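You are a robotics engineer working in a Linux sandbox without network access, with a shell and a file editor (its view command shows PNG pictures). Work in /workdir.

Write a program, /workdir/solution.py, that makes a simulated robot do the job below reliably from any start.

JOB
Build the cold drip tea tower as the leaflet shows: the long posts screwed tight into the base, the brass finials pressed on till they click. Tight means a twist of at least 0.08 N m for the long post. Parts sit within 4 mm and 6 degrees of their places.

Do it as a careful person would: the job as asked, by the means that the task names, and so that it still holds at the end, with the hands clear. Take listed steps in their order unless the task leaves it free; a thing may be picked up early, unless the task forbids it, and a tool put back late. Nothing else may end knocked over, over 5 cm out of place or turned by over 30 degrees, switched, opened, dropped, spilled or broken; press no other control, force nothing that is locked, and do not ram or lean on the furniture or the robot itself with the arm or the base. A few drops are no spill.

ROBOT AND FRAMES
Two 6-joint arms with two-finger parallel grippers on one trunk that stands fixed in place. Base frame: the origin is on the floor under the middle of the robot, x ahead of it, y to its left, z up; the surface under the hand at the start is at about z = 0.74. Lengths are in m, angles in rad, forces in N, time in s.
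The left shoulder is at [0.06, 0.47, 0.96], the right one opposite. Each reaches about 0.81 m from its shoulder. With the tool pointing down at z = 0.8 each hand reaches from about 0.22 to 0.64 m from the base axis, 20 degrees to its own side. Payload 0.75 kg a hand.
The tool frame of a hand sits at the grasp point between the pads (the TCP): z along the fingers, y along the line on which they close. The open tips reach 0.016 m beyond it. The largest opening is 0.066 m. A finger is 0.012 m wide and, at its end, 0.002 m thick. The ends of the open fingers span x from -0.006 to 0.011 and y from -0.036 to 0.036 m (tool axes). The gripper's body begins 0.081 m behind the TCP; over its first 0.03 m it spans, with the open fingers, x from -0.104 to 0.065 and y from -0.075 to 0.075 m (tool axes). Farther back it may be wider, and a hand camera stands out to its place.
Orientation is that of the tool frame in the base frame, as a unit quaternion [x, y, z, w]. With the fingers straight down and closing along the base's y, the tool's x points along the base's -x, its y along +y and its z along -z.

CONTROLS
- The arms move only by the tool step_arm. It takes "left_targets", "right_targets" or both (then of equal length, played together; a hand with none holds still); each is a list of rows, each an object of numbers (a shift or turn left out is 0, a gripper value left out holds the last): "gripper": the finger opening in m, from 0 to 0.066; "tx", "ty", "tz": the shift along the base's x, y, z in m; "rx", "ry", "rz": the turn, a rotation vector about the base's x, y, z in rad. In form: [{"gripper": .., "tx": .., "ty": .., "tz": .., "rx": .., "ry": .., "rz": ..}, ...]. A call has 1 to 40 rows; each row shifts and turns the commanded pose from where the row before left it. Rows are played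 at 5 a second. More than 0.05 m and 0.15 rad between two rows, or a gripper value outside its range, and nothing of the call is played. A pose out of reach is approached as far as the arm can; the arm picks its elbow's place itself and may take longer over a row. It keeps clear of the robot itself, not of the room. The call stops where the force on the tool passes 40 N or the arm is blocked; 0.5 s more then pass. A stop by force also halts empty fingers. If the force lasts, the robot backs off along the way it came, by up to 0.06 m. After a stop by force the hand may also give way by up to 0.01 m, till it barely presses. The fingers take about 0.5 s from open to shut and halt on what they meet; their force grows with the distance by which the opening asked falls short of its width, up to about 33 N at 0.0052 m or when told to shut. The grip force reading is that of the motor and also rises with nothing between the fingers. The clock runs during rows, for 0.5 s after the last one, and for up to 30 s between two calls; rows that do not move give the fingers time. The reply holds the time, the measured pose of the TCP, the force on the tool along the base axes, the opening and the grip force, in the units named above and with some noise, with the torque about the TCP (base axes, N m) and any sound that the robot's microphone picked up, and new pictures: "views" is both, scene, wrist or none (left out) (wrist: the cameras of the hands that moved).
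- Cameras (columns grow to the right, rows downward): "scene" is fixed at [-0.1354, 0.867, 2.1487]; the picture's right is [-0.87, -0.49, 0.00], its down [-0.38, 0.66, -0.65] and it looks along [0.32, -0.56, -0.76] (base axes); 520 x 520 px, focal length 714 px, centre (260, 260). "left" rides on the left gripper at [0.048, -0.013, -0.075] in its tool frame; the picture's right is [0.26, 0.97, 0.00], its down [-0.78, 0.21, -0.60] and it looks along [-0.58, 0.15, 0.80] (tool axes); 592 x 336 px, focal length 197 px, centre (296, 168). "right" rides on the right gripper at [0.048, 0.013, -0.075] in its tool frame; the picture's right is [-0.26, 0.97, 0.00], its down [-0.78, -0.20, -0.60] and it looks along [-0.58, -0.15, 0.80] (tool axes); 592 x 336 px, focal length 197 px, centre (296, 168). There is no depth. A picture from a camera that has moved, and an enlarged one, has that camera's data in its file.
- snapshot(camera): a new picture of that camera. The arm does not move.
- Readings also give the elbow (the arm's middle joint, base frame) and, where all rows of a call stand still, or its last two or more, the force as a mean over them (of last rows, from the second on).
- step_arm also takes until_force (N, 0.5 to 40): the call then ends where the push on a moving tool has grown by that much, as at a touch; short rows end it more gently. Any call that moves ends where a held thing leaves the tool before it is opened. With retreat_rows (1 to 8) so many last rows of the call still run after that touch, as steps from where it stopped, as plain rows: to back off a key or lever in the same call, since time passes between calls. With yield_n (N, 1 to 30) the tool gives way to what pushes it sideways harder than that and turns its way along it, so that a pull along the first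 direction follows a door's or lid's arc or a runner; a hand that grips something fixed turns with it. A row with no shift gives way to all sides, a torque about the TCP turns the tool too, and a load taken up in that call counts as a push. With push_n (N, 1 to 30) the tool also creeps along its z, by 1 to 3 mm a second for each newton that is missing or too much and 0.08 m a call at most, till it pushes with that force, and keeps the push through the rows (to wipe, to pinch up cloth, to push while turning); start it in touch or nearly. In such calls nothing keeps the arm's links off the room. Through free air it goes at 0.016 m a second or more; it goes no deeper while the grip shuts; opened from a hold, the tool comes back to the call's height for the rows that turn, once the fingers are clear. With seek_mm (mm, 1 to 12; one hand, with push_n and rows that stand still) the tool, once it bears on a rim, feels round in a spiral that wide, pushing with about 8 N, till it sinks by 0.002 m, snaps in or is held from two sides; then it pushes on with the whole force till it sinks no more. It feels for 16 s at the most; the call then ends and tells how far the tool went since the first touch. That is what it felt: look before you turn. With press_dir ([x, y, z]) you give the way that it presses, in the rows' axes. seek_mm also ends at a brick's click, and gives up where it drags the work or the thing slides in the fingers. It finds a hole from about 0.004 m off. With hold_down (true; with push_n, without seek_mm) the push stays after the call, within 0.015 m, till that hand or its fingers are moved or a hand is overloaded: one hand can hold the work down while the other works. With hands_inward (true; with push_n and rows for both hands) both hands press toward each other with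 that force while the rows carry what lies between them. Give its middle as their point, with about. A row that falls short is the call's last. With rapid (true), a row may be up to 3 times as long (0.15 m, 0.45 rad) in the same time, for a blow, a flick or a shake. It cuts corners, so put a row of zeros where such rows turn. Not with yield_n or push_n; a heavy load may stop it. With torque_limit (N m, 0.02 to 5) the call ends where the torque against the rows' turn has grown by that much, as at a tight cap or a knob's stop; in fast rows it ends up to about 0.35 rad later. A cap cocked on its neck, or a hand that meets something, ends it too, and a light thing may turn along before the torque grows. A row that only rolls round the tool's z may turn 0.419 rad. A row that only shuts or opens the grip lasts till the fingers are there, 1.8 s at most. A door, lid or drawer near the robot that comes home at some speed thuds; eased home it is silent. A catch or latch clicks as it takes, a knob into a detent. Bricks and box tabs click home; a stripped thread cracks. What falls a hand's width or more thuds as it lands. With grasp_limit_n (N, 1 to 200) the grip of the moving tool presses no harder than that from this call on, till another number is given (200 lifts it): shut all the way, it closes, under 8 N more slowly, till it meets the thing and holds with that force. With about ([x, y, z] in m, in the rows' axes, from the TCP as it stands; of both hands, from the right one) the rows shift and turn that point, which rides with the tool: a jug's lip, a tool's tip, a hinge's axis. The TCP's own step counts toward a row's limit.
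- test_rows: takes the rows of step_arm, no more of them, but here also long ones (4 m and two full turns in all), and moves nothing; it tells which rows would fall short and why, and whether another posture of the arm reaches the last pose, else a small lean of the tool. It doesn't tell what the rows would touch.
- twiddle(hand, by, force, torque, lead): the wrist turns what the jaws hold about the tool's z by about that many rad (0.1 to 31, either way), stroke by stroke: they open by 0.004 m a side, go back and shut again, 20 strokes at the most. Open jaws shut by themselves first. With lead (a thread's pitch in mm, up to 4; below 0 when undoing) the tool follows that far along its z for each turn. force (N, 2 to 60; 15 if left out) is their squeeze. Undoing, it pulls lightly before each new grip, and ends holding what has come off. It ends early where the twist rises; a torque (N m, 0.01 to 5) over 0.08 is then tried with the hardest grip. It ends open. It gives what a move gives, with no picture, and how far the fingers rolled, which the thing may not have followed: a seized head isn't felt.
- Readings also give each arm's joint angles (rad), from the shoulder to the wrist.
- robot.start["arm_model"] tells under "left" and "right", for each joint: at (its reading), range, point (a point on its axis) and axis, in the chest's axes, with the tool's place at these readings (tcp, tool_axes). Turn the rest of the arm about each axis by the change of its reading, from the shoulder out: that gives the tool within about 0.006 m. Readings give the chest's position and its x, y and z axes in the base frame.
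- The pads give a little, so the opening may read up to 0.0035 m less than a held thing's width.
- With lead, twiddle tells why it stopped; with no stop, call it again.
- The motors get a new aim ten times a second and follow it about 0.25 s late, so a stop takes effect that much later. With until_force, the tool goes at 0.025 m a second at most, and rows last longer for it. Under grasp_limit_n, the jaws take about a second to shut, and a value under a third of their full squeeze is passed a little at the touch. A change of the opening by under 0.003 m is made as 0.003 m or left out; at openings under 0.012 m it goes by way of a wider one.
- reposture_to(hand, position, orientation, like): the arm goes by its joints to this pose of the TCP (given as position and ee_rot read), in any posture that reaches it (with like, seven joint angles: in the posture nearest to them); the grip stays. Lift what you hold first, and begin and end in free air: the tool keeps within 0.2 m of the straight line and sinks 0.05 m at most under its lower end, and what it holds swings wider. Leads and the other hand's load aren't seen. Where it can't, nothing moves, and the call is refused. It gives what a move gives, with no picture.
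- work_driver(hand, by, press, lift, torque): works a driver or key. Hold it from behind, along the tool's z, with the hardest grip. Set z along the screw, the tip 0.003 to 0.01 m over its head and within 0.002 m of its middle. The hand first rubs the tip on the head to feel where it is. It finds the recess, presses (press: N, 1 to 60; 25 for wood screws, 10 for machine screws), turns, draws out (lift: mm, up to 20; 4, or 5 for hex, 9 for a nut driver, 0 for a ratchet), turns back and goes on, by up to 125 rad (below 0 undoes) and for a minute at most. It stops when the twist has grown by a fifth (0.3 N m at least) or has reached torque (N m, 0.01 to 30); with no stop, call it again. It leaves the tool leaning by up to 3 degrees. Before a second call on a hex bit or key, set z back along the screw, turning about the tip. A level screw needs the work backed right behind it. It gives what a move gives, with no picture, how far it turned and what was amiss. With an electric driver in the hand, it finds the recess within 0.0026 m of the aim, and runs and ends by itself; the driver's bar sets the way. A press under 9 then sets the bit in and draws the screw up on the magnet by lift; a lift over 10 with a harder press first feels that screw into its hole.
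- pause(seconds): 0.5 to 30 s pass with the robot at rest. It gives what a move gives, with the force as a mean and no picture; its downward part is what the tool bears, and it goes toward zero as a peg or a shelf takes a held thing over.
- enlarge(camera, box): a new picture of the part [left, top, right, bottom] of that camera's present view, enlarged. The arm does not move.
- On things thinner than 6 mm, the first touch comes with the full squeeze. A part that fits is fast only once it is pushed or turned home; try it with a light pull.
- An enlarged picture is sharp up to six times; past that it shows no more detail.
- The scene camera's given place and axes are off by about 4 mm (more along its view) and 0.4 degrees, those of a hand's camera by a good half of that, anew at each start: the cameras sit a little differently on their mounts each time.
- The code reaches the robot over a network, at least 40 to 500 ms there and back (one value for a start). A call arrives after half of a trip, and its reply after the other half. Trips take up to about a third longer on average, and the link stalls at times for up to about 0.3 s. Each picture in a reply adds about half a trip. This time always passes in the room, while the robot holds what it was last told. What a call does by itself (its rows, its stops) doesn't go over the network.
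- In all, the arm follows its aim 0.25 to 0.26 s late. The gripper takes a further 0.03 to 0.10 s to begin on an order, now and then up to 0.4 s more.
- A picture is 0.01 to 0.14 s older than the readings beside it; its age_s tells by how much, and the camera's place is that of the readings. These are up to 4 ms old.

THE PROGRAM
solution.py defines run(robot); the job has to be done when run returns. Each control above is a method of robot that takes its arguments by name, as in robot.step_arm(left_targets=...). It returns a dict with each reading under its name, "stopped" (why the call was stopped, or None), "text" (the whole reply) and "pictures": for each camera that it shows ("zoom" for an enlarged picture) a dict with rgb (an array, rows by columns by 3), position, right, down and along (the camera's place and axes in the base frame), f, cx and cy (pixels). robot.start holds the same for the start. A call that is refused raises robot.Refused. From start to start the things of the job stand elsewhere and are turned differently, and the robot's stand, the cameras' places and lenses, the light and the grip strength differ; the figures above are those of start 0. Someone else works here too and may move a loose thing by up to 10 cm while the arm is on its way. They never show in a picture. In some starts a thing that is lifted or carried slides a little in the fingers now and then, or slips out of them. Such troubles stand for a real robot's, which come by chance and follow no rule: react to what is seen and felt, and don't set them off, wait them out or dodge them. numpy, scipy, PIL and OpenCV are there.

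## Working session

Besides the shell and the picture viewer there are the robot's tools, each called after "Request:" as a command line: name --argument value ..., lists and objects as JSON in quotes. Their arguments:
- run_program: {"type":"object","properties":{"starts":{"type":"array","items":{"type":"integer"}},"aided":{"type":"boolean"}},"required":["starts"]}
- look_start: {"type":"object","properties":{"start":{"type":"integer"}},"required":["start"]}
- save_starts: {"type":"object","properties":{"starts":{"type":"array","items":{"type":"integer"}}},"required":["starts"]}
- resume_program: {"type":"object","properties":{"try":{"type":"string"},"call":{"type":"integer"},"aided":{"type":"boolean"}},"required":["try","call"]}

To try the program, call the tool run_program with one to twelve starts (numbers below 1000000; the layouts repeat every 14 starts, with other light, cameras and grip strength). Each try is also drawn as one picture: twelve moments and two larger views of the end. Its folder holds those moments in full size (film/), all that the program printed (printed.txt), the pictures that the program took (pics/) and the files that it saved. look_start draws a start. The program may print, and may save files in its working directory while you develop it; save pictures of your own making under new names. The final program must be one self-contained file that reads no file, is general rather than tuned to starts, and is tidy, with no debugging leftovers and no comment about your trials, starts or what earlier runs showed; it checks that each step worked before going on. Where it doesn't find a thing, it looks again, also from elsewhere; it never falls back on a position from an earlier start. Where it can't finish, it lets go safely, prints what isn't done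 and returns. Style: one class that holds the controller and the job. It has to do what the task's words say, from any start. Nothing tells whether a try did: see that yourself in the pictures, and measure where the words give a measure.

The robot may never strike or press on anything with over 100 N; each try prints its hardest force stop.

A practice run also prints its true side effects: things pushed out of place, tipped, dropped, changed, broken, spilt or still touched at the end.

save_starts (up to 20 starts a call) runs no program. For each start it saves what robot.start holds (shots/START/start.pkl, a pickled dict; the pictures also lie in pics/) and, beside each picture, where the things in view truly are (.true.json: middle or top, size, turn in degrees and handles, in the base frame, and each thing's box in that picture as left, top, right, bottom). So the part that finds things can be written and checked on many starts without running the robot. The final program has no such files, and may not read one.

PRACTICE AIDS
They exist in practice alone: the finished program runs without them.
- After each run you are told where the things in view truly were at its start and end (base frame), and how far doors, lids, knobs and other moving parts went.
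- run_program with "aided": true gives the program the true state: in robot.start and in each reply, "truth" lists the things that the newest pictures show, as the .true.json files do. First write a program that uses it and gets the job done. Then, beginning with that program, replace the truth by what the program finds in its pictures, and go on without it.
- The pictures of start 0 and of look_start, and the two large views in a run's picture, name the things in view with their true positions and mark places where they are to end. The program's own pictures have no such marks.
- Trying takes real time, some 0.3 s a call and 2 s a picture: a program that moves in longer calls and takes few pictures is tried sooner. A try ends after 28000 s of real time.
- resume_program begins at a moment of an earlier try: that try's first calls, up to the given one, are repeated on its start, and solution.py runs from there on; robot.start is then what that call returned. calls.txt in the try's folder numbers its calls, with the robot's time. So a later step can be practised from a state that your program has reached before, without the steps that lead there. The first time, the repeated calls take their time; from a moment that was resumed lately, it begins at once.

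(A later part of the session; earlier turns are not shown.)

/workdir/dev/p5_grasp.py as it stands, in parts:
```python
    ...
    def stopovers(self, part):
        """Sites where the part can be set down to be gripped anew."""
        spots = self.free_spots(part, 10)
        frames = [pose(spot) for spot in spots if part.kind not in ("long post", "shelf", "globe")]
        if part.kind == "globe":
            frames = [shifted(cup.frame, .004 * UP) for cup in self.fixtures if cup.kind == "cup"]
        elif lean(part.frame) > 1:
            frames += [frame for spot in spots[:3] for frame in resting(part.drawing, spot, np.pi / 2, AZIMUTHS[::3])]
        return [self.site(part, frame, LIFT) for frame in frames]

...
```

```bash
cd /workdir; for r in 025_start12 025_start6 025_start4; do echo == $r; grep -E "stroke|long post [0-9]+ [0-9.]+ \[ *[-0-9.]+ +[-0-9.]+ +[-0-9.]+ +[-0-9.]+ +[-0-9.]+ *\] F|CKPT|SETB" runs/$r/log.txt | awk '/stroke/{printf "%s | ", $0; getline; print; next}{print}' | sed -E 's/ +/ /g; s/off .* Tz/Tz/; s/long post//' | cut -c1-150 | awk 'NR>14' | head -62; done
```

```text
== 025_start12
 stroke 1.57 left 0.00 Tz 0.05 F [-3. 1.2 0.5] holder [ 0.8 -0.5 17.4] | 208 t472  89 0.99 [20.5 2. -1.5 0.4 24.1] F [ 1.7 0.1 -0.5] w34.8
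 stroke 1.57 left -0.01 Tz 0.06 F [-3.9 2.2 -0.2] holder [ 0.4 -0.3 17. ] | 214 t484  90 1.00 [22. 1.8 -1.3 0.2 23.7] F [ 0.6 -1. 0.5] w34.6
 stroke 1.57 left 0.00 Tz 0.05 F [-3.5 2.1 -0.8] holder [-0.3 -0.7 18.9] | 220 t497  89 1.00 [23.6 1.6 -1.1 0.3 25.1] F [-1. 1.8 -1.2] w34.6
 stroke 1.57 left 0.00 Tz 0.06 F [-4.1 2. 0.3] holder [ 0.3 0.1 16.5] | 226 t509  87 1.00 [25.2 1.3 -1.5 -0.1 24.5] F [-3.1 1.6 -1. ] w34.8
 stroke 1.57 left 0.00 Tz 0.03 F [-1.2 1.9 0.1] holder [-0.2 -1. 18.1] | 232 t523  88 0.99 [26.7 1.2 -1.3 0.3 23.3] F [-0.5 0.1 -0.3] w34.6
 stroke 1.57 left 0.00 Tz 0.0 F [-3. 1.2 -0.1] holder [ 0.8 -1.2 17.3] | 238 t535  88 1.00 [28.3 0.8 -1.3 0.1 23.3] F [-2.1 2.7 0.3] w34.8
 stroke 1.57 left 0.00 Tz 0.03 F [-3.4 1.9 0.5] holder [ 0.5 0. 16.5] | 244 t549  87 0.99 [29.9 0.6 -1.5 0.5 22.8] F [ 1.6 -2.2 0.9] w35.0
 stroke 1.57 left 0.00 Tz 0.05 F [-4.9 2.2 0.2] holder [ 0.1 -0.5 16.2] | 250 t561  89 1.00 [31.4 0.4 -1.7 0.7 22.2] F [ 1.5 -1. -1.1] w34.8
 stroke 1.57 left -0.01 Tz 0.06 F [-5. 2.7 2.3] holder [ 0.3 0.7 14.4] | 256 t574  89 1.00 [33. 0.3 -1.5 0.3 22.4] F [-1.9 2.4 1. ] w34.6
 stroke 1.57 left 0.00 Tz 0.1 F [-3.2 0.3 0. ] holder [-0.6 -0.4 17.6] | 262 t588  89 1.00 [34.6 0.1 -1.3 0.3 23. ] F [-0.5 0. -0.1] w34.6
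 stroke 1.57 left 0.00 Tz 0.07 F [-1.4 -0.5 0.2] holder [ 0.4 -0.7 16.4] | 268 t601  89 0.99 [36.2 0.1 -1.5 0.4 24.8] F [-2.3 1. -0.2] w34.6
 stroke 1.57 left -0.00 Tz -0.07 F [-1.8 1.8 2.3] holder [ 1.3 0.9 14.4] | CKPT 277  True cpu 134 wall 1555 t 619.5
 341 t726  140 0.99 [ 0. 5. -2. 0.1 13.3] F [-0.9 -0.3 -0.1] w34.8
 stroke 2.44 left -0.01 Tz 0.08 F [-4.7 3.3 2.2] holder [ 5.1 3.9 12. ] | 347 t742  130 0.96 [ 2.4 4.6 -2.5 -0.7 14.2] F [ 0.9 -2.2 -1.3] w34.8
 stroke 2.44 left -0.00 Tz 0.03 F [-7.5 4.5 3.1] holder [ 3.4 4.8 12.4] | 353 t757  137 0.94 [ 4.9 4.2 -3.4 -0.8 11.6] F [ 0.7 -0.4 -0.5] w34.6
 stroke 2.44 left -0.00 Tz 0.08 F [-5.5 3.4 3.2] holder [ 2. 3.4 13.3] | 359 t773  138 0.97 [ 7.3 3.8 -3.3 -1.1 8.8] F [-1.3 2.5 0. ] w34.8
 stroke 2.44 left -0.01 Tz 0.05 F [-5.2 4.5 3.8] holder [ 1.4 2.6 14.5] | 365 t788  127 0.94 [ 9.8 3.5 -3.2 -0.6 9. ] F [ 0.9 -1.4 -0.4] w34.6
 stroke 2.44 left -0.01 Tz 0.07 F [-4. 3.1 4.2] holder [ 2.2 3. 14.8] | 371 t804  139 0.95 [12.2 3. -3.7 -1.5 5.8] F [ 0.4 -0.2 -1.4] w34.6
 stroke 2.44 left -0.00 Tz 0.08 F [-5.3 4.1 2.2] holder [ 1.1 1.5 15.3] | 376 t817  138 0.96 [14.7 2.7 -3.8 -2. 7.3] F [-0.1 0.8 -0.2] w34.6
 stroke 2.44 left -0.01 Tz 0.09 F [-5.1 3.8 2. ] holder [ 1. 1.6 15.1] | 382 t833  131 0.93 [17.1 2.3 -3.5 -2. 4.7] F [-0.3 -0.1 -0.8] w34.6
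 stroke 2.44 left -0.01 Tz 0.07 F [-5.4 3.7 4.9] holder [-0.1 1.5 13.8] | 388 t850  138 0.96 [19.6 1.9 -3.6 -2.2 3.5] F [-2.1 0.9 -1.4] w34.6
 stroke 2.44 left -0.01 Tz 0.02 F [-3.1 2.4 3.8] holder [ 1. 0.4 14.4] | 394 t865  125 0.97 [22. 1.5 -3.5 -1.3 5.2] F [ 0.5 -0.8 -1.9] w34.6
 stroke 2.44 left -0.01 Tz 0.11 F [-5.9 4.5 4.1] holder [ 1. 0.8 15.6] | 400 t881  136 0.96 [24.5 1.1 -3.7 -1.4 1.1] F [-0.1 -0.8 -0.6] w34.8
 stroke 2.44 left 0.57 Tz -0.04 F [-0.3 1.3 3.9] holder [-0.5 0.6 0.6] | 405 t895  124 0.98 [26.4 0.8 -3.6 -2.3 1.2] F [ 0.7 -1.7 -0.2] w34.6
 stroke 2.44 left -0.00 Tz 0.03 F [-5. 4.1 2.3] holder [-0.8 -0.1 0.5] | 411 t911  131 0.94 [28.8 0.3 -3.9 -2.3 -0.2] F [1.2 0.3 0. ] w34.6
 stroke 2.44 left -0.02 Tz 0.17 F [-8.2 3.7 5.1] holder [-0.2 -0.5 -0.5] | 417 t926  133 0.95 [31.3 0. -3.6 -2.5 -0.7] F [-0.2 0.4 -1.4] w34.6
 stroke 2.44 left 1.31 Tz -0.02 F [-1.6 1.1 2.7] holder [ 0.6 -0.2 -0.2] | CKPT 426  True cpu 145 wall 2071 t 943.9
 478 t1048  90 1.00 [ 0. 5. -5. -3.1 11.6] F [-0.8 -0.9 0. ] w35.0
 stroke 2.09 left 0.00 Tz 0.04 F [-0.9 -2.6 -0.2] holder [ 1.6 -2.1 18. ] | 484 t1062  90 0.99 [ 2.1 4.7 -5.3 -2.9 12.5] F [ 0. -0.9 0.4] w34.6
 stroke 2.09 left -0.00 Tz 0.04 F [-0.6 -2.4 0.8] holder [ 1.1 -1. 18.1] | 490 t1077  90 0.99 [ 4.2 4.4 -5.1 -2.9 11.2] F [ 2.6 0.8 -1. ] w34.6
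 stroke 2.09 left 0.00 Tz 0.07 F [-2.6 -4. 0.9] holder [ 1.1 -2.4 18.3] | 496 t1092  92 1.00 [ 6.3 4. -5.5 -2.7 13. ] F [ 0.8 0.9 -0.7] w34.6
 stroke 2.09 left -0.01 Tz 0.05 F [-2.1 -4.9 0.2] holder [ 0.5 -1.3 17.5] | 502 t1108  91 1.00 [ 8.4 3.7 -6.4 -3. 14.2] F [ 0.2 0.7 -0.3] w34.8
 stroke 2.09 left 0.00 Tz 0.05 F [ 0.4 -3.1 0.1] holder [ 0.1 -1.3 18.9] | 508 t1122  90 0.98 [10.5 3.4 -5.9 -2.4 12.5] F [-3. -2.1 -0.6] w34.8
 stroke 2.09 left 0.00 Tz 0.06 F [ 0.2 -3.8 0.2] holder [ 0.7 -1.4 18.8] | 514 t1138  90 1.00 [12.6 3.1 -6. -2.6 12.9] F [-1.4 -1.4 -2.2] w34.6
 stroke 2.09 left 0.00 Tz 0.08 F [-2.1 -4.6 0.3] holder [ 0. -1.1 18.7] | 520 t1152  90 0.99 [14.7 2.8 -5.8 -2.4 11.3] F [-0.1 -0.7 1. ] w34.6
 stroke 2.09 left -0.00 Tz 0.06 F [-1.6 -3.3 0.7] holder [ 0.4 -1.1 19.1] | 526 t1169  90 0.99 [16.8 2.5 -5.5 -2.5 11.6] F [-0.6 -0.8 -0.1] w34.6
 stroke 2.09 left 0.00 Tz 0.06 F [-1.7 -3.3 -0.7] holder [-0.3 -0.5 19.2] | 532 t1185  90 1.00 [18.9 2.2 -5.8 -2.4 11.2] F [-1.3 -2.5 -0.3] w34.8
 stroke 2.09 left 0.01 Tz 0.1 F [-0.9 -3.4 0.3] holder [-0.4 -1.9 18.8] | 538 t1199  89 0.96 [20.9 1.9 -5.7 -2.4 11.2] F [-1.8 -1.8 -0.7] w34.8
 stroke 2.09 left 0.00 Tz 0.06 F [-1.5 -4.3 1.2] holder [ 0.2 -0.9 18.1] | 544 t1213  88 1.00 [23. 1.7 -6. -1.8 13.7] F [ 2.9 2.9 -1.2] w34.8
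 stroke 2.09 left -0.00 Tz 0.09 F [-2.3 -4.9 -0.8] holder [-0.4 -1.1 19. ] | 550 t1228  92 1.00 [25.1 1.3 -6. -2.3 11.8] F [ 1.1 -0.2 0. ] w34.6
 stroke 2.09 left 0.01 Tz 0.09 F [-1.8 -3.4 0.5] holder [ 0.4 -1.3 18.9] | 556 t1243  90 0.99 [27.2 1. -6.3 -2.2 10.7] F [-2.6 -2.5 -0.1] w34.8
 stroke 2.09 left -0.00 Tz 0.08 F [-2. -3.5 -0.6] holder [-1. -0.7 18.8] | 562 t1258  90 0.97 [29.3 0.7 -6. -2.1 10.9] F [-2. -1.7 -0.1] w35.0
 stroke 2.09 left 0.01 Tz 0.13 F [-2.4 -3.5 -0.2] holder [-0.4 -0.8 19.3] | 568 t1273  89 1.00 [31.4 0.5 -6.2 -2.4 11.7] F [-2.5 -2.1 0.3] w35.0
 stroke 2.09 left 0.00 Tz 0.06 F [-2.3 -3.1 0.4] holder [0. 0. 0.] | 574 t1290  84 0.98 [33.5 0.3 -6.2 -2.1 10.4] F [ 5. 4.1 -1. ] w35.0
 stroke 2.09 left -0.00 Tz 0.13 F [ 0. -3.9 1.8] holder [-0.5 -0.7 0.3] | 580 t1305  90 0.99 [35.6 0.4 -7.5 -3.5 -8.6] F [-2.6 -2. -0.1] w34.6
 stroke 2.09 left 0.00 Tz 0.14 F [-1.2 -3.5 0.3] holder [1. 0.4 0.3] | CKPT 589  True cpu 155 wall 2623 t 1323.9
CKPT 665 flask True cpu 171 wall 2799 t 1500.7
CKPT 702 shelf True cpu 177 wall 2874 t 1574.3
CKPT 740 glass True cpu 182 wall 2950 t 1654.5
CKPT 775 short post True cpu 193 wall 3025 t 1723.9
CKPT 812 short post True cpu 200 wall 3117 t 1795.1
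CKPT 846 short post True cpu 204 wall 3196 t 1852.7
CKPT 884 shelf True cpu 209 wall 3300 t 1922.7
CKPT 952 finial True cpu 215 wall 3474 t 2036.6
CKPT 1021 finial True cpu 219 wall 3630 t 2141.2
CKPT 1092 finial True cpu 222 wall 3808 t 2255.4
!! SETBACK 1097 t2271 globe the globe is not where it was
!! SETBACK 1116 t2317 globe the globe is not where it was
!! SETBACK 1132 t2353 globe the globe is not where it was
!! SETBACK 1148 t2391 globe the globe is not where it was
!! SETBACK 1164 t2432 globe the globe is not where it was
!! SETBACK 1180 t2472 globe the globe is not where it was
== 025_start6
 stroke 1.75 left 1.69 Tz -0.06 F [-1.7 1.9 1.5] holder [-0.6 0.2 0.9] | 214 t446  84 1.00 [21. 1.5 -1.2 -0.6 0.2] F [ 2.5 -1.9 1. ] w34.8
 stroke 1.75 left 0.01 Tz 0.05 F [-3.8 2.8 -1. ] holder [-0.4 -0.1 0.2] | 220 t459  89 1.00 [22.7 1.1 -1.5 -0.2 6.3] F [ 1.2 -1. -0.7] w34.8
 stroke 1.75 left 0.01 Tz 0.06 F [-2.8 1.5 0.3] holder [ 0.9 -0.1 -0.1] | 226 t470  91 0.99 [24.4 0.8 -1.6 -0.3 3.6] F [-2.1 2.9 -0.7] w34.8
 stroke 1.75 left 0.00 Tz 0.05 F [-3.6 3. 0.1] holder [ 0. -1.1 0.7] | 232 t482  85 1.00 [26.2 0.6 -1.1 -1.1 12.1] F [ 2.7 -3.2 -0.2] w34.8
 stroke 1.75 left 0.01 Tz 0.08 F [-3.4 2.5 0.6] holder [ 0.1 0. -0.7] | 238 t495  90 1.00 [27.9 0.3 -1.5 0.1 10.5] F [ 0.2 0.9 -1.3] w34.8
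 stroke 1.75 left 0.01 Tz 0.11 F [-3.3 3.3 0.8] holder [ 1. -0.3 0.4] | 244 t506  91 0.99 [29.6 0.3 -1.3 0.2 7.5] F [-1.3 2.2 -0.4] w35.2
 stroke 1.75 left 0.68 Tz -0.04 F [-0.3 -0.1 4.6] holder [-0.3 0.8 0. ] | CKPT 253  True cpu 104 wall 1233 t 521.6
 309 t624  92 0.99 [ 0. 5.5 -0.8 0.3 13.8] F [ 0. 1. -0.2] w34.8
 stroke 2.79 left 0.01 Tz 0.05 F [-3.3 2.4 1.2] holder [ 1.6 1.3 14.6] | 314 t640  92 0.99 [ 2.8 5. -0.5 0.4 13. ] F [ 0.8 0. -1.1] w34.8
 stroke 2.79 left 0.00 Tz 0.1 F [-2.5 2.2 -0.7] holder [ 1.5 1.1 15.1] | 320 t658  92 1.00 [ 5.6 4.4 -1.1 0. 11.3] F [ 0. 0.4 -0.1] w34.8
 stroke 2.79 left 0.00 Tz 0.04 F [-4. 3.5 -0.4] holder [ 0.6 1.2 15.1] | 325 t673  92 1.00 [ 8.4 4. -1.2 -0.1 11.5] F [-0.3 1.8 0.5] w34.8
 stroke 2.79 left -0.00 Tz 0.08 F [-2.4 2.3 0.2] holder [ 1.2 0.5 15.1] | 331 t692  92 0.99 [11.2 3.4 -1.4 0.1 10.4] F [-1.4 2.5 -0.3] w34.8
 stroke 2.79 left 0.00 Tz 0.07 F [-2.4 2.1 1.4] holder [ 0.7 1.3 14.4] | 337 t707  92 1.00 [13.9 2.9 -1.6 -0.2 9.9] F [-0.8 3.2 0.1] w34.8
 stroke 2.79 left 0.00 Tz 0.1 F [ 0. 1.9 -0.1] holder [ 0.1 -0.1 16.4] | 343 t722  92 0.99 [16.7 2.5 -1.6 -0.2 9.8] F [-0.2 2.4 -0.2] w34.8
 stroke 2.79 left 1.63 Tz 0.02 F [-2.4 1.7 4.5] holder [0.1 0.8 1.3] | 349 t734  81 1.00 [17.9 2.4 -1.3 -0.5 10.5] F [ 0.6 -2.7 -0.8] w34.8
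 stroke 2.79 left 1.64 Tz 0.03 F [-1.6 1.8 4.8] holder [-0.3 0.4 -0.2] | 355 t745  75 1.00 [19.1 2.1 -1.9 -0.3 10.1] F [ 1.2 -1.8 -1.1] w34.8
 stroke 2.79 left 0.00 Tz 0.06 F [-3.6 2.8 3.5] holder [ 0.7 -0.5 -0.2] | 361 t762  90 0.99 [21.8 1.7 -2.1 1.2 14.8] F [-0.8 1.2 -0.2] w35.2
 stroke 2.79 left 2.18 Tz -0.02 F [0. 0. 0.1] holder [-0.1 -0.3 0.5] | 367 t771  76 1.00 [22.5 1.5 -2.7 0.8 9.1] F [-0.5 -1.3 -0.4] w34.8
 stroke 2.79 left 0.01 Tz 0.1 F [-3.6 3.3 0.4] holder [ 0.2 0.2 -0.3] | 373 t787  92 0.98 [25.2 0.9 -2.6 1.1 13. ] F [ 0.4 -0.8 -0.3] w34.8
 stroke 2.79 left 2.32 Tz -0.03 F [ 1.1 -0.3 0.1] holder [-0.4 -0.6 0.3] | 379 t795  75 0.99 [25.7 1. -3. 1.1 12.6] F [ 0.3 -2. 0.5] w34.8
 stroke 2.79 left 0.01 Tz 0.09 F [-2.5 1.5 1.6] holder [-0.3 0.3 0.5] | 385 t811  91 0.99 [28.5 0.7 -3.2 1.6 11.6] F [ 0.8 -1.3 -1.3] w35.2
 stroke 2.79 left -0.02 Tz 0.1 F [-8.7 4.2 1.9] holder [-0.3 -0.2 -0.6] | 391 t828  83 0.98 [31.3 0.6 -3.3 1.6 10.3] F [ 1.5 -3.1 0. ] w34.4
 stroke 2.79 left 0.92 Tz -0.04 F [ 0.3 -1.6 2.9] holder [-0.4 0.5 0.4] | 397 t842  79 1.00 [33.2 0.8 -3.2 1.5 9.6] F [ 1.1 -1.8 -0.4] w34.8
 stroke 2.79 left -0.01 Tz 0.12 F [-4.1 2.8 4.4] holder [-0.2 0. 0.4] | 403 t859  90 1.00 [36. 0.8 -3.5 2. 7.1] F [-0.2 0.2 -0.2] w34.8
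 stroke 2.79 left -0.00 Tz 0.08 F [-6. 3.8 3.9] holder [ 0.1 0. -0.5] | 409 t875  90 0.98 [38.8 0.7 -3.5 1.8 7. ] F [-0.4 -0.1 -0.1] w35.2
 stroke 2.79 left 1.66 Tz 0.01 F [-1.1 1.9 3.5] holder [-0.3 0.1 0.2] | 415 t886  77 1.00 [39.9 0.9 -3.7 1.7 6.1] F [ 1.6 -1.1 -0.6] w35.2
 stroke 2.79 left 0.00 Tz 0.17 F [-3.6 4. 2.8] holder [0.1 0.7 0.1] | !! SETBACK 422 t909  the post does not screw in
!! SETBACK 431 t926  the left arm finds no free way
 449 t963  97 0.99 [ 0. 0.8 -3.1 1.8 7.2] F [ 1.5 -0.4 0.9] w35.5
 stroke 3.14 left 0.00 Tz 0.06 F [-2.5 3.1 0.9] holder [ 0. 0.3 16.5] | 455 t979  97 0.99 [ 3.1 0.9 -3. 2. 8.3] F [-1.4 3.2 -0.2] w34.8
 stroke 3.14 left 1.78 Tz -0.06 F [-0.9 1.5 5.6] holder [ 0.6 -0.5 0.8] | 461 t991  88 0.99 [ 4.5 1.1 -2.8 1.8 9.4] F [ 1.5 -3.3 -1. ] w35.2
 stroke 3.14 left 2.86 Tz -0.05 F [0.4 0.3 0.1] holder [-0.3 0.5 1.2] | 467 t999  83 0.99 [ 4.8 1. -2.9 1.8 7.5] F [ 0.8 -1.8 0.3] w34.8
 stroke 3.14 left -0.01 Tz 0.19 F [-9.3 7. 1.8] holder [0.4 0.8 0.1] | 473 t1016  92 0.99 [ 7.9 1.1 -2.9 2.2 9.3] F [ 1. -2.7 -1. ] w34.4
 stroke 3.14 left 1.77 Tz -0.03 F [-1.2 2. 4.1] holder [1.7 0. 0.4] | 479 t1028  95 0.99 [ 9.3 1.1 -2.8 1.5 10.8] F [ 1.6 -2.9 -1.4] w35.2
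 stroke 3.14 left -0.01 Tz 0.14 F [-7.5 6.9 3.6] holder [-0.2 -0.6 -0.1] | 485 t1044  97 1.00 [12.5 1.1 -2.6 1.4 10.1] F [ 1.1 -2. 0.7] w34.8
 stroke 3.14 left -0.02 Tz 0.22 F [-10.9 7.1 5.6] holder [ 0.9 -0.7 0.9] | 491 t1061  99 0.99 [15.6 1.1 -2.5 1.2 6.3] F [ 0.8 -0.1 -0.7] w34.8
 stroke 3.14 left -0.01 Tz 0.18 F [-9.4 6. 3.8] holder [ 0.6 0.8 -0.2] | 496 t1076  97 1.00 [18.8 1.2 -2.4 1. 7.2] F [-0.4 0.3 -0.3] w34.4
 stroke 3.14 left -0.01 Tz 0.21 F [-10.2 7.9 4.7] holder [-0.4 0.4 0.2] | 502 t1096  95 0.99 [21.9 1.2 -2.2 0.8 4.6] F [ 0. -1. -0.9] w34.4
 stroke 3.14 left -0.01 Tz 0.15 F [-5.7 6.3 1.9] holder [ 0.4 -0.7 0.1] | 508 t1114  99 0.99 [25.1 1.1 -2.2 0.8 5.1] F [ 0.8 -1.8 0.2] w35.2
 stroke 3.14 left -0.01 Tz 0.19 F [-8.7 7.5 2.5] holder [0.8 0.1 0. ] | 514 t1130  90 0.99 [28.2 1.2 -1.9 0.8 4.2] F [ 1.9 -2.6 -0.1] w34.4
 stroke 3.14 left -0.02 Tz 0.18 F [-9.4 8.2 3.8] holder [-0.5 0.5 -0.5] | 520 t1146  97 0.99 [31.4 1.1 -2. 1. 3.2] F [-0.8 0.7 -0.9] w34.4
 stroke 3.14 left 1.78 Tz 0.01 F [-2.1 2.4 4.2] holder [-0.2 0.2 -0.4] | 526 t1159  95 1.00 [32.7 1.1 -1.9 0.8 3.3] F [ 1.6 -2.4 -1.3] w35.2
 stroke 3.14 left 1.78 Tz -0.02 F [-0.4 -1.2 3.1] holder [ 0.3 -0.7 -0.7] | 532 t1171  90 1.00 [34.1 1.1 -2.1 0.3 2.3] F [ 0.1 -1.9 -0.2] w34.8
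 stroke 3.14 left 0.00 Tz 0.07 F [-2.1 3. -0.6] holder [0.5 0.9 0.4] | 538 t1188  97 0.98 [37.2 1.2 -1.9 1.2 3.9] F [-0.2 -0.3 -0.4] w34.8
 stroke 3.14 left 0.28 Tz -0.08 F [ 2. -1.6 3.4] holder [ 0. -0.4 -0.1] | !! SETBACK 545 t1209  the post does not screw in
!! SETBACK 554 t1226  the left arm finds no free way
 572 t1259  92 1.00 [ 0. 0.8 -1.5 0.5 1.7] F [-0.4 1.8 0.1] w35.5
 stroke 2.79 left -0.02 Tz 0.12 F [-7.1 3.5 4.3] holder [ 0.7 0.7 14.5] | 577 t1274  92 0.98 [ 2.8 0.8 -1.5 0.6 2.1] F [-0.2 -0.4 -0.1] w34.4
 stroke 2.79 left -0.01 Tz 0.09 F [-5.7 2.8 2.3] holder [-0.2 0.9 15.6] | 582 t1289  92 0.99 [ 5.6 0.8 -1.5 0.5 1.5] F [-0.4 1.9 -0.3] w35.2
 stroke 2.79 left 1.64 Tz 0.03 F [-2.1 2.1 4.9] holder [0.6 0.3 1.2] | 588 t1300  80 1.00 [ 6.8 0.8 -2. -0.3 -0.6] F [ 0. -1.4 0.4] w35.2
 stroke 2.79 left 1.64 Tz 0.02 F [-1.5 1.5 5. ] holder [0.7 0.7 0.2] | 594 t1312  77 1.00 [ 7.9 0.7 -1.9 0.2 0.3] F [ 0.9 -1.7 0.1] w35.2
 stroke 2.79 left -0.01 Tz 0.1 F [-7.3 2.6 1.4] holder [0.5 0.7 0.3] | 600 t1327  92 0.98 [10.7 0.7 -1.7 -0. -0.3] F [-0.6 0.4 -1.6] w34.4
 stroke 2.79 left 0.10 Tz -0.09 F [1.3 0.8 3.9] holder [ 0.3 -0.8 -0.3] | 606 t1344  81 0.99 [13.4 0.7 -1.6 0. 0.6] F [ 1.1 -3.5 -0.7] w34.4
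 stroke 2.79 left -0.01 Tz 0.15 F [-7.7 3.3 2.5] holder [ 0.4 -0.1 0.6] | 612 t1360  84 1.00 [16.2 0.8 -1.3 0.4 -0.5] F [ 1.1 -1.1 -0.4] w34.4
 stroke 2.79 left -0.01 Tz 0.09 F [-4.5 4. 1.9] holder [ 0.2 -0.1 0.3] | 618 t1378  92 1.00 [19. 0.6 -1.4 0.5 -2.4] F [-0.6 2.3 0. ] w35.2
 stroke 2.79 left -0.02 Tz 0.08 F [-7.4 3.8 2.5] holder [-0.2 0.2 -0.9] | 624 t1394  92 0.99 [21.8 0.7 -1.4 0.5 -3.2] F [-0.8 -0.1 -0.3] w34.8
 stroke 2.79 left 1.64 Tz 0.04 F [-2.4 1.6 4.7] holder [-0.3 0.1 -0.7] | 630 t1405  82 1.00 [23. 0.8 -0.6 0.2 -4.1] F [ 1.5 -1.4 -0.3] w34.8
 stroke 2.79 left 1.61 Tz -0.03 F [-0.6 1.6 4.2] holder [-0.6 -0.1 0.6] | 636 t1417  80 1.00 [24.2 0.7 -0.8 -0.2 -1.4] F [ 1.2 -2.7 -0.3] w34.8
 stroke 2.79 left -0.02 Tz 0.18 F [-8.7 4.9 2.9] holder [0.2 0.3 0.4] | 642 t1432  85 1.00 [27. 0.7 -1.4 0.1 -3.7] F [-1.5 -0.5 -0.1] w34.4
 stroke 2.79 left 1.64 Tz 0.05 F [-1.7 1.2 5. ] holder [ 0.9 -0.1 -0.6] | 648 t1446  77 1.00 [28.1 0.6 -1.1 0. -5.1] F [ 0.4 -1.1 0.5] w34.8
 stroke 2.79 left -0.01 Tz 0.1 F [-4.1 3.5 5.9] holder [-0.7 0.6 -0.1] | 654 t1462  92 0.99 [30.9 0.7 -1. 0.3 -3.7] F [-0.6 0.2 0.1] w35.2
 stroke 2.79 left 1.65 Tz 0.07 F [-0.9 2.2 4.2] holder [ 0.4 -0.3 -0.8] | 660 t1473  79 0.99 [32.1 0.7 -1.3 -0.1 -5.6] F [ 0.7 -1.4 0.8] w34.8
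== 025_start4
 stroke 2.09 left 0.01 Tz 0.04 F [-1.1 -2.5 -0.1] holder [ 0.3 -0.2 -0.4] | 218 t524  89 0.98 [ 22.6 0.8 -3.9 -6.4 -98.8] F [-1.5 -0.2 -0.3] w35.0
 stroke 2.09 left 0.00 Tz 0.07 F [-2.7 -2.4 0.5] holder [ 0.3 -0.6 0.9] | 224 t539  90 1.00 [ 24.7 0.5 -4.3 -7.1 -109.6] F [-0.7 -0.1 0.7] w35.0
 stroke 2.09 left -0.00 Tz 0.08 F [-3.4 -3.3 0.8] holder [0.7 0.8 0.4] | 230 t554  92 0.99 [ 26.8 0.4 -4.6 -7.5 -118.8] F [-1.4 -0.6 -0.1] w34.8
 stroke 2.09 left -0.00 Tz 0.09 F [-2.7 -4.5 0. ] holder [ 0.1 0.4 -0.1] | 236 t571  92 0.99 [ 28.9 0.2 -5.1 -8.4 -128.4] F [-3.2 -1.2 0.3] w35.0
 stroke 2.09 left 0.00 Tz 0.09 F [-2.6 -3.8 1.1] holder [0.3 0.3 0.6] | CKPT 245  True cpu 105 wall 1283 t 592.9
 294 t701  99 0.99 [ 0. 5.8 -7.2 -9.5 -129.1] F [-2.3 3.4 0.3] w35.0
 stroke 1.92 left 0.84 Tz 0.01 F [-1.1 2.2 3.7] holder [ 1.1 -0.3 0.6] | 300 t714  92 1.00 [ 1.1 5.6 -7.7 -10.4 -127.6] F [ 1.7 -4.4 -0.5] w34.5
 stroke 1.92 left -0.00 Tz 0.08 F [-5.4 3.1 0.2] holder [0.2 1.4 0.7] | 306 t729  97 0.99 [ 3. 5.3 -7.5 -10. -129.9] F [ 1.3 -3.1 -0.5] w35.2
 stroke 1.92 left -0.00 Tz 0.08 F [-1.7 1.4 0. ] holder [-0.6 -0.1 0.6] | 312 t744  99 0.99 [ 4.9 4.8 -7.6 -9.3 -128.6] F [-0.6 1.7 -0.3] w34.5
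 stroke 1.92 left 0.00 Tz 0.06 F [-3. 3. 0.] holder [ 0.7 1.3 -0.3] | 317 t758  98 1.00 [ 6.8 4.6 -7.9 -9.3 -124.8] F [-0.2 0.9 -0.6] w34.5
 stroke 1.92 left 0.00 Tz 0.11 F [-2.9 3.4 -0.4] holder [-0.2 0.7 1.1] | 323 t774  98 1.00 [ 8.8 4.3 -8. -9.5 -124.6] F [-0.7 1.6 0. ] w34.8
 stroke 1.92 left -0.00 Tz 0.06 F [-3.5 2.7 -0.5] holder [-1. 0.5 -0.5] | 329 t789  98 1.00 [ 10.7 4.1 -8.2 -9.3 -121.2] F [-0.4 -0.2 -0.4] w34.8
 stroke 1.92 left 0.74 Tz -0.02 F [-1. 1.9 4.6] holder [0. 0.2 0. ] | 335 t802  89 0.99 [ 11.9 4.2 -8.8 -9.9 -119.3] F [ 1.4 -2.5 -0.3] w34.8
 stroke 1.92 left 0.01 Tz 0.04 F [-3.1 3.5 -0.4] holder [ 0.3 0.8 -1.4] | 341 t816  102 1.00 [ 13.8 3.5 -8.4 -9.2 -122.3] F [-1.9 4.7 1. ] w34.8
 stroke 1.92 left 0.96 Tz -0.02 F [-1.4 2.4 5. ] holder [ 0.4 -0.5 -0.5] | 347 t829  89 1.00 [ 14.7 3.4 -9.1 -9.7 -122.5] F [ 1.5 -2.4 -0.4] w34.5
 stroke 1.92 left -0.00 Tz 0.01 F [-4. 2.3 -0.1] holder [-0.3 -0.4 0.4] | 353 t843  95 1.00 [ 16.7 3. -8.5 -8.9 -119.7] F [ 2. -3.8 -1.6] w34.5
 stroke 1.92 left -0.00 Tz 0.08 F [-4. 3. 0.1] holder [-0.2 -0.6 0. ] | 359 t859  100 1.00 [ 18.6 2.8 -8.8 -8.8 -118.4] F [-1.3 3.8 0.1] w34.5
 stroke 1.92 left 0.89 Tz -0.02 F [-2.1 2.9 5.1] holder [-0.4 -0.8 -0.7] | 365 t872  92 1.00 [ 19.6 3. -9. -9.2 -113.6] F [ 2.2 -3. -0.4] w35.0
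 stroke 1.92 left 0.00 Tz 0.03 F [-4.7 4.7 1.3] holder [-0.5 -0.2 -0.4] | 371 t888  90 1.00 [ 21.5 2.3 -8.6 -9.1 -117. ] F [ 1.4 -3.4 0. ] w34.5
 stroke 1.92 left -0.01 Tz 0.05 F [-3. 2.7 0.4] holder [0.1 0.2 0.3] | 377 t902  92 0.99 [ 23.5 2.2 -8.9 -9.5 -115.6] F [ 0.6 -1.7 0.6] w34.5
 stroke 1.92 left -0.00 Tz 0.05 F [-5.2 4. -0.2] holder [-0.1 1.1 -0.4] | 383 t917  88 0.98 [ 25.4 1.6 -8.8 -8.9 -114.4] F [ 1.5 -3.4 -0.9] w34.3
 stroke 1.92 left 0.00 Tz 0.02 F [-3.2 2.4 0.6] holder [ 0.4 -0.2 0.3] | 389 t932  100 0.99 [ 27.3 1.5 -9.2 -8.6 -112.7] F [-1.2 3.2 0.3] w35.0
 stroke 1.92 left 0.00 Tz 0.09 F [-2.6 1. 0. ] holder [-0.1 -0.3 0.3] | 394 t945  97 0.99 [ 29.2 1.3 -9.1 -8.9 -111.7] F [-0.2 0.3 -0.2] w34.8
 stroke 1.92 left 0.01 Tz 0.15 F [-3. 1.3 -0.2] holder [ 0.1 -0.7 0.7] | 400 t960  98 0.99 [ 31.1 0.9 -9.2 -9.2 -112.6] F [ 0.1 0.3 -0.3] w34.8
 stroke 1.92 left 1.14 Tz 0.05 F [ 2. -2. -0.3] holder [-0.3 0.3 0.4] | 406 t972  91 0.99 [ 31.9 1.1 -9. -9.9 -110.6] F [ 2.1 -2.6 -0.2] w34.8
 stroke 1.92 left -0.02 Tz 0.16 F [-5.9 3. 0.3] holder [ 0.5 0.9 -1.1] | 412 t987  80 1.00 [ 33.8 1.2 -12.5 -4.3 -108.3] F [-0.6 0.9 0.1] w34.5
 stroke 1.92 left 0.00 Tz 0.17 F [-3.5 1.4 1.3] holder [ 0.1 0.4 -0.3] | 418 t1002  95 1.00 [ 35.8 1. -12.4 -4.2 -110.4] F [ 1.2 -2.2 0.2] w34.3
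 stroke 1.92 left 0.00 Tz 0.13 F [-2.8 1.1 0.5] holder [ 0.3 -0.2 0.6] | 424 t1019  97 1.00 [ 37.7 1. -12.5 -4.3 -110.7] F [-0.9 0.4 -1.2] w34.8
 stroke 1.92 left -0.01 Tz 0.14 F [-6.1 2.7 0.5] holder [-0.6 -0.2 0. ] | 430 t1034  79 0.99 [ 39.6 1.2 -15.8 0.5 -115.8] F [ 1.9 -2.7 -0.3] w35.0
 stroke 1.92 left -0.01 Tz 0.15 F [-6.1 1.9 0.7] holder [ 1.1 0.1 -0.4] | !! SETBACK 437 t1055  the post does not screw in
 455 t1091  98 0.99 [ 0. 1.1 -17.9 5.2 -111.3] F [-0.2 0.3 0.8] w34.3
 stroke 1.92 left 0.00 Tz 0.18 F [-2.5 2.8 -0.6] holder [-1.8 0.2 16.7] | 461 t1106  95 0.99 [ 1.9 1.2 -18. 4.7 -110.4] F [-1. 0. 0.1] w34.8
 stroke 1.92 left 0.01 Tz 0.13 F [-2.7 1.5 -0.4] holder [-1.8 0.3 17.3] | 466 t1120  95 1.00 [ 3.8 1.1 -18. 4.4 -110.3] F [-1.2 2.6 0.1] w34.8
 stroke 1.92 left 0.01 Tz 0.15 F [-4.1 3. 0.3] holder [-1.8 -1.2 16.4] | 471 t1133  94 1.00 [ 5.7 1.2 -18.1 4.3 -109.5] F [-0.5 -0.6 -0.5] w34.8
 stroke 1.92 left -0.00 Tz 0.15 F [-3.1 2. 1. ] holder [-1.3 -0.4 16.1] | 477 t1148  95 1.00 [ 7.7 1.3 -17.7 4.9 -109.1] F [-0.5 -0.8 0. ] w34.5
 stroke 1.92 left 0.90 Tz -0.03 F [-0.9 2.6 3.9] holder [-0.8 -1. 2.7] | 482 t1158  88 0.99 [ 8.7 1.3 -17.6 4.5 -108.8] F [ 1.8 -3.7 0.2] w35.0
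 stroke 1.92 left 0.01 Tz 0.14 F [-4.6 2.8 -0.1] holder [ 0.8 -0.9 0.6] | 488 t1173  93 1.00 [ 10.6 1.1 -18.2 4.5 -109.8] F [-1.3 2.1 0.1] w34.5
 stroke 1.92 left 0.01 Tz 0.09 F [-0.7 0.6 -0.1] holder [-0.3 1. 1.1] | 494 t1190  88 0.99 [ 12.5 1. -17.9 4.4 -110.4] F [ 1.5 -5.7 -2. ] w34.8
 stroke 1.92 left -0.01 Tz 0.1 F [-5. 2.3 -0.5] holder [ 0.3 -0.2 0.6] | !! SETBACK 500 t1206  the post is not to be seen
 520 t1246  91 0.99 [ 0. 1.1 -20.2 8.3 -105.2] F [-0.6 1.7 -1.6] w34.3
 stroke 2.27 left 0.01 Tz 0.15 F [-3.7 3.5 0.3] holder [ 1.7 1.9 15.3] | 526 t1264  91 0.99 [ 2.3 1.1 -20.2 8.1 -107.6] F [-1.4 3.8 -0.1] w35.0
 stroke 2.27 left -0.00 Tz 0.11 F [-3.8 1.7 -1.3] holder [ 0.4 1.4 15.4] | 531 t1278  91 1.00 [ 4.5 1.2 -20.2 7.9 -107.5] F [ 0.8 -1.4 -0.4] w34.5
 stroke 2.27 left 0.00 Tz 0.1 F [-4.7 3.7 0.1] holder [-0.5 1.3 14.8] | 536 t1293  91 1.00 [ 6.8 1.1 -20.5 7.9 -109. ] F [-0.6 1.4 -0.7] w35.0
 stroke 2.27 left 0.00 Tz 0.15 F [-3.3 3. -0.2] holder [ 1. 1.3 14.9] | 542 t1309  90 0.99 [ 9.1 1.2 -20.4 8. -108.3] F [ 0.8 -3.1 -0.3] w35.0
 stroke 2.27 left -0.00 Tz 0.01 F [-3.3 -0.6 0.7] holder [ 0.2 0.9 12.9] | 548 t1325  91 1.00 [ 11.3 1. -20.3 7.7 -108.8] F [ 0.9 -2.5 0.1] w35.2
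 stroke 2.27 left 0.00 Tz 0.12 F [-4.2 4.9 -0.2] holder [-1. 0.6 15.7] | 554 t1341  91 1.00 [ 13.6 1.2 -20.4 7.9 -109.3] F [-0.7 1.4 0.9] w35.0
 stroke 2.27 left 0.01 Tz 0.13 F [-3.9 4. -0.2] holder [ 0.2 0.7 14.5] | 560 t1358  91 1.00 [ 15.9 1.2 -20.6 7.7 -110. ] F [-1.9 2.9 -0.4] w35.0
 stroke 2.27 left 0.00 Tz 0.11 F [-3.4 0.8 0.7] holder [ 0.9 0.5 12.9] | 566 t1375  91 1.00 [ 18.1 1.2 -20.5 7.7 -111.2] F [-1.9 3.1 0.3] w34.5
 stroke 2.27 left 1.09 Tz -0.09 F [-0.4 1.7 0.7] holder [-1.5 -1.3 3.8] | 572 t1389  85 0.99 [ 19.3 1.1 -20.9 7.3 -111. ] F [ 2.2 -6.2 -1.1] w35.0
 stroke 2.27 left -0.02 Tz 0.09 F [-5. 2.7 0.3] holder [ 0.7 -0.1 -0.5] | 578 t1405  70 0.60 [ 21.6 1.2 -23. 11.1 -113.8] F [ 0.7 -3.1 0.3] w34.3
 stroke 2.27 left 0.00 Tz 0.13 F [-3.7 2. 0.1] holder [ 0.4 -0.2 1. ] | 584 t1420  84 0.98 [ 23.9 1.4 -23.4 12.8 -110.1] F [0. 1.4 0.2] w35.0
 stroke 2.27 left 0.00 Tz 0.11 F [-1.5 2. 0.4] holder [0.4 0. 0.1] | 590 t1436  91 0.99 [ 26.1 1.1 -23.4 11.6 -113.3] F [-0.6 1.8 -0.9] w35.0
 stroke 2.27 left 0.01 Tz 0.14 F [-4.4 3.3 -0.1] holder [-0.5 1.8 0.1] | 596 t1453  91 0.99 [ 28.4 1.1 -23.3 11.5 -114.3] F [-0.9 0.7 0. ] w35.0
 stroke 2.27 left 0.00 Tz 0.12 F [-4.2 1.9 0.4] holder [ 0.4 -0.4 1.3] | 602 t1470  91 0.99 [ 30.7 1. -23.2 11.7 -114.3] F [-1.8 3.9 -0.3] w35.0
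 stroke 2.27 left 1.01 Tz -0.05 F [-1.8 2.9 5.1] holder [-0.1 -0.1 -0.2] | 608 t1483  85 1.00 [ 31.9 1.3 -22.9 12. -112.4] F [ 2.3 -6.1 -0.6] w35.0
 stroke 2.27 left -0.02 Tz 0.18 F [-7.2 5.8 1.2] holder [ 0.1 0.5 -0.1] | 614 t1499  70 0.64 [ 34.2 1.7 -26.9 15.9 -116. ] F [-0.3 0.5 -0.1] w35.0
 stroke 2.27 left -0.00 Tz 0.11 F [-3.8 0.9 -0.9] holder [-0.9 0.1 0. ] | 620 t1515  90 0.99 [ 36.5 1.2 -26.9 16.3 -119.4] F [-0.7 1.1 -0.8] w34.3
 stroke 2.27 left 0.00 Tz 0.12 F [-3.6 2.8 -0.2] holder [ 0.1 -0.6 0.1] | 626 t1532  91 0.99 [ 38.7 1.2 -27. 16.3 -119.3] F [ 0.1 0.4 -0.2] w35.0
 stroke 2.27 left -0.02 Tz 0.13 F [-7. 2.2 0.7] holder [0.2 0.4 0.4] | !! SETBACK 633 t1557  the post does not screw in
 651 t1595  98 0.99 [ 0. 1.2 -30.6 21.9 -126.4] F [ 1. -0.5 0.1] w35.0
 stroke 2.09 left -0.00 Tz 0.15 F [-4.2 2.9 0.8] holder [-0.2 -0.2 4.5] | 657 t1612  90 0.99 [ 2.1 1.2 -30.5 21.7 -128.5] F [ 0.9 -3.2 0.5] w34.8
 stroke 2.09 left -0.01 Tz 0.14 F [-6.3 2.6 0.9] holder [0.4 1.4 3.9] | !! SETBACK 663 t1628  the post is not to be seen
```

```bash
cd /workdir; grep -n -A14 "568 t1273" runs/025_start12/log.txt | cut -c1-400; grep -h "^  \[" runs/025_start*/log.txt | sed -E 's/^  \[[0-9]+ //; s/[0-9]+/N/g' | cut -c1-220 | sort | uniq -c | sort -rn | head -20; grep -A60 "== plan finial" runs/025_start12/log.txt | head -60 | cut -c1-170
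```

```text
175:   568 t1273 long post 89 1.00 [31.4  0.5 -6.2 -2.4 11.7] F [-2.5 -2.1  0.3] w35.0
176-  [570 step_arm] stopped in row 18 (right hand): the torque grew by the amount asked; the commanded pose is now the measured one ['stopped in row 18 (right hand): the torque grew by the amount asked; the commanded pose is now the measured one']
177-      stroke 2.09 left 0.00 off 3.0 y 0.2 tilt 0.63 w 18.0 ff 9.8 Tz 0.06 F [-2.3 -3.1  0.4] holder [0. 0. 0.]
178-   574 t1290 long post 84 0.98 [33.5  0.3 -6.2 -2.1 10.4] F [ 5.   4.1 -1. ] w35.0
179-      stroke 2.09 left -0.00 off -5.9 y 2.1 tilt 0.64 w 14.6 ff 9.2 Tz 0.13 F [ 0.  -3.9  1.8] holder [-0.5 -0.7  0.3]
180-   580 t1305 long post 90 0.99 [35.6  0.4 -7.5 -3.5 -8.6] F [-2.6 -2.  -0.1] w34.6
181-      stroke 2.09 left 0.00 off -0.4 y 0.6 tilt 0.64 w 17.8 ff 10.3 Tz 0.14 F [-1.2 -3.5  0.3] holder [1.  0.4 0.3]
182-   truth  long post [([0.445, 0.0, 0.838], 164.0, 0, [0.759, 0.917])] est mid [446.9  -4.2 838. ] z0 759.0 lean [0. 0.]
183-   truth  base [([0.479, 0.057, 0.761], -91.0, 0, [0.75, 0.772])] est mid [480.7  52.6 760.8] z0 749.8 lean [1.8 1.1]
184-CKPT 589 long post True cpu 155 wall 2623 t 1323.9
185-== plan flask : flask [ 483.  -359.8  748. ] right cost 5.2 tilt 0.42>0.64 cpu 3.3 t1324 [ 348.2 -104.   750. ]
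186-   594 t1338 flask 90 0.99 [ -3.   -5.3  -0.6 -20.2  13.5   7.4] F [ 1.7  0.5 -1.6] w59.8
187-   596 t1341 flask 90 1.00 [ 0.2  0.1  0.3  0.  -0.7 -0.5] F [-2. -1.  1.] w59.8
188-   598 t1346 flask 90 1.00 [-0.6 -0.5 -0.6 -5.8  0.8 -2. ] F [0.2 0.8 0.9] w59.8
189-== plan flask : flask [ 349.6 -113.9  750.7] left cost 1.5 tilt 0.40>0.40 cpu 1.0 t1434 final
     51 step_arm] stopped in row N (left hand): the torque grew by the amount asked; the commanded pose is now the measured one ['stopped in row N (left hand): the torque grew by the amount asked; the commanded pose is now the m
     18 step_arm] stopped in row N (right hand): the torque grew by the amount asked; the commanded pose is now the measured one ['stopped in row N (right hand): the torque grew by the amount asked; the commanded pose is now the
      3 step_arm] None ['heard: snap']
== plan finial : finial [668.5 203.1 749.6] left cost 0.9 tilt 0.80>0.80 cpu 2.6 t1923 final
   889 t1939 finial 40 0.85 [ 0.3 -0.7 -0.5  0.   0.1 -0. ] F [-0.5  0.9  0. ] w35.3
   891 t1942 finial 39 0.90 [ 0.2 -0.   0.4  0.   0.1 -0. ] F [ 0.6  0.5 -0.8] w35.3
   895 t1949 finial 39 0.90 [  0.5   0.2   0.6  -8.7 -28.9   8.1] F [ 0.4  0.6 -1.9] w36.7
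   903 t1968 finial 38 0.87 [  0.1  -0.5 -23.4 -17.4  11.4   0. ] F [-0.6  0.4 -1.1] w21.6
   906 t1971 finial 40 0.90 [  0.   -0.7 -14.3 -13.2  25.3   0. ] F [ 3.4 -3.2  0.7] w21.6
   909 t1974 finial 41 0.95 [  0.9  -0.2 -10.6 -15.4  22.6   0. ] F [ 2.9 -2.8  0.8] w21.6
   912 t1977 finial 41 0.98 [ -1.1   0.1  -6.7 -11.   24.1   0. ] F [ 3.2 -2.6  0.4] w21.6
   915 t1980 finial 41 0.98 [-0.7  0.6 -6.5 -9.  19.   0. ] F [ 1.8 -1.4  0.7] w21.6
   916 t1984 finial 41 0.98 [1.2] F [ 1.3 -1.   2.8] w21.6
   917 t1986 finial 41 0.98 [1.2] F [ 0.8 -2.1  6.7] w21.6
   918 t1987 finial 41 0.98 [ 5.  -0.5  0.6 -0.4  7.3 -2.6 -1.1] F [ 2.8 -3.1 10. ] w21.6
  [919 step_arm] None ['heard: snap']
   919 t1989 finial 41 0.98 [10.  -2.4  1.5 -1.2 14.7  1.9 -4.6] F [ 2.2 -2.  15.1] w21.6
   920 t1990 finial 41 0.98 [15.  -2.9  2.  -1.1 18.1  6.1 -4.3] F [ 0.1 -0.2 18.8] w21.6
   921 t1992 finial 41 0.98 [ 20.   -2.6   1.8  -1.4  39.4  11.5 -13. ] F [-1.9  1.3 23. ] w21.6
   922 t1994 finial 41 0.98 [ 24.   -1.8   1.6  -1.8  45.9  10.2 -10.7] F [-0.3 -0.1 29. ] w21.6
   923 t1995 finial 41 0.98 [ 28.   -1.3   2.5  -2.2  56.3  12.6 -14.8] F [-4.3  2.7 30.1] w21.6
   924 t1997 finial 41 0.98 [ 32.    0.3   4.6  -9.6  72.2  21.1 -13.7] F [-1.7  1.  32.2] w20.2
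   929 t2002 finial 78 0.79 [ 0.6  0.4  0.1  1.   9.7 -0. ] F [ 3.4 -3.3  0.7] w37.0
   933 t2009 finial 43 0.70 [ 2.5 -0.3 -0.6 -0.3  0.  -0.7] F [ 0.2 -0.2  0. ] w35.3
   935 t2012 finial 41 0.78 [-1.1  0.2  0.7  0.6 -0.3  1.7] F [0.8 0.7 0.7] w35.3
   938 t2018 finial 41 0.78 [-0.1 -0.1  0.6  0.8  2.8 -1.8] F [-2.5  2.9 -0.1] w37.0
   940 t2021 finial 41 0.78 [ 5.  -0.3  1.4  0.1 -3.4 10.4  4.6] F [1.  0.7 7.9] w21.4
   941 t2023 finial 41 0.78 [ 10.   -0.5   2.8   0.1 -13.7  26.4  10.9] F [ 3.6 -1.7 15. ] w21.4
   942 t2024 finial 41 0.78 [ 15.   -2.7   1.9  -0.3 -29.6  50.5  25. ] F [ 3.2  0.8 18. ] w21.4
   943 t2026 finial 41 0.78 [ 20.   -3.2   1.6  -0.6 -38.3  71.8  30.6] F [ 1.8  1.8 22.5] w21.4
   944 t2028 finial 41 0.78 [ 24.   -3.    0.7  -0.7 -42.9  80.5  33.7] F [-0.5  4.2 25.9] w21.4
   945 t2029 finial 41 0.78 [ 28.   -2.6   0.7  -0.8 -44.1  91.9  29.2] F [-0.9  4.9 29.5] w21.4
   946 t2031 finial 41 0.78 [ 32.   -2.6   1.1  -1.3 -41.7  99.2  31.2] F [-1.   6.3 31.7] w21.4
   950 t2037 finial 34 0.74 [-0.1  1.3  0.6  3.9 14.1 -0. ] F [ 4.  -3.1  0.1] w37.2
   truth  finial [([0.544, 0.056, 1.011], 15.0, 0, [0.998, 1.024])] est mid [ 548.5   51.3 1010.4] z0 997.4 lean [-14.1   3.9]
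   truth  base [([0.479, 0.057, 0.761], -91.0, 0, [0.75, 0.772])] est mid [482.9  53.1 760.9] z0 749.9 lean [1.8 1.1]
CKPT 952 finial True cpu 215 wall 3474 t 2036.6
== plan finial : finial [508.  243.8 749.1] left cost 0.3 tilt 0.24>0.24 cpu 1.3 t2037 final
   957 t2048 finial 37 0.95 [-1.1  0.  -0.6 -1.5 -0.9 -0. ] F [-0.2  0.6 -0.1] w35.3
   960 t2052 finial 39 0.92 [ 0.3 -0.1  0.1 -1.3 -0.4 -0.2] F [ 0.2 -0.5  0.4] w35.3
   965 t2062 finial 39 0.92 [-1.5  0.3 -0.8 -2.9  6.5  0.9] F [ 2.9 -2.5 -0.9] w37.2
   971 t2072 finial 34 0.94 [ -0.3   2.1 -24.4 -12.9  -3.2   0. ] F [ 3.1 -2.6  0.5] w21.6
   974 t2075 finial 35 0.94 [  0.4   0.1 -19.3   3.7   2.4  -0. ] F [ 3.8 -3.4  0.7] w21.6
   977 t2078 finial 29 0.97 [ -0.3  -1.1 -14.   11.   22.3  -0. ] F [ 3.9 -3.3  0.5] w21.6
   980 t2081 finial 26 0.96 [-0.7 -1.8 -6.9  0.7  7.1 -0. ] F [-2.4  1.8 -1.3] w21.6
   983 t2084 finial 24 0.96 [ 0.2 -0.7 -1.6 13.7 11.3 -0. ] F [ 3.9 -3.7  1.2] w21.6
   984 t2087 finial 24 0.96 [5.5] F [-2.4  2.  -1.2] w21.6
   985 t2089 finial 24 0.96 [1.1] F [ 1.2 -1.2  5.3] w21.6
   986 t2090 finial 24 0.96 [ 5.  -1.2  0.2 -0.3  0.6  6.6 -3. ] F [0.2 1.6 8.1] w21.6
   987 t2092 finial 24 0.96 [10.  -1.6  0.5 -0.6  2.8 14.7 -2.7] F [-0.1  1.9 13.8] w21.6
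  [988 step_arm] None ['heard: snap']
   988 t2093 finial 24 0.96 [15.  -1.   0.5 -1.5  5.2 19.4 -3.6] F [-1.6  1.8 16.7] w21.6
   989 t2095 finial 24 0.96 [20.  -1.   0.6 -1.5  4.7 21.5 -4.3] F [-2.2  2.8 22.4] w21.6
   990 t2097 finial 24 0.96 [24.  -1.4  0.2 -1.9  4.6 27.3 -4.2] F [-2.2  3.7 24.6] w21.6
   991 t2098 finial 24 0.96 [28.  -1.7  0.3 -2.   3.8 32.  -4.2] F [-3.1  4.1 27.9] w21.6
   992 t2100 finial 24 0.96 [32.  -0.5  0.9 -9.3 17.1 42.3 -5.5] F [-3.1  3.7 27.6] w19.4
   997 t2106 finial 46 0.89 [-0.3  0.3  0.2  7.1 14.3 -0. ] F [-0.7  1.2 -0.7] w37.4
   1001 t2113 finial 39 0.85 [ 1.  -0.5 -0.6  0.5 -0.3  2.7] F [ 0.5 -0.4 -0.3] w35.3
   1003 t2115 finial 31 0.97 [-0.3  0.2  0.5  0.5 -0.5  2.7] F [ 0.9 -0.8  0.5] w35.3
   1007 t2123 finial 31 0.97 [-0.7  0.9  0.1 -5.4 -9.4 -5.2] F [-2.8  2.9 -1.2] w37.4
   1009 t2126 finial 31 0.97 [ 5.  -0.2  1.  -0.2 -5.1  9.6  7.1] F [1.3 0.4 9.3] w21.6
   1010 t2127 finial 31 0.97 [ 10.   -2.2   1.1  -0.1 -15.7  33.3  13.7] F [ 0.5  2.1 15. ] w21.6
   1011 t2129 finial 31 0.97 [ 15.   -3.7  -0.2  -0.7 -27.8  48.8  18.3] F [ 1.4  3.2 18.3] w21.6
```

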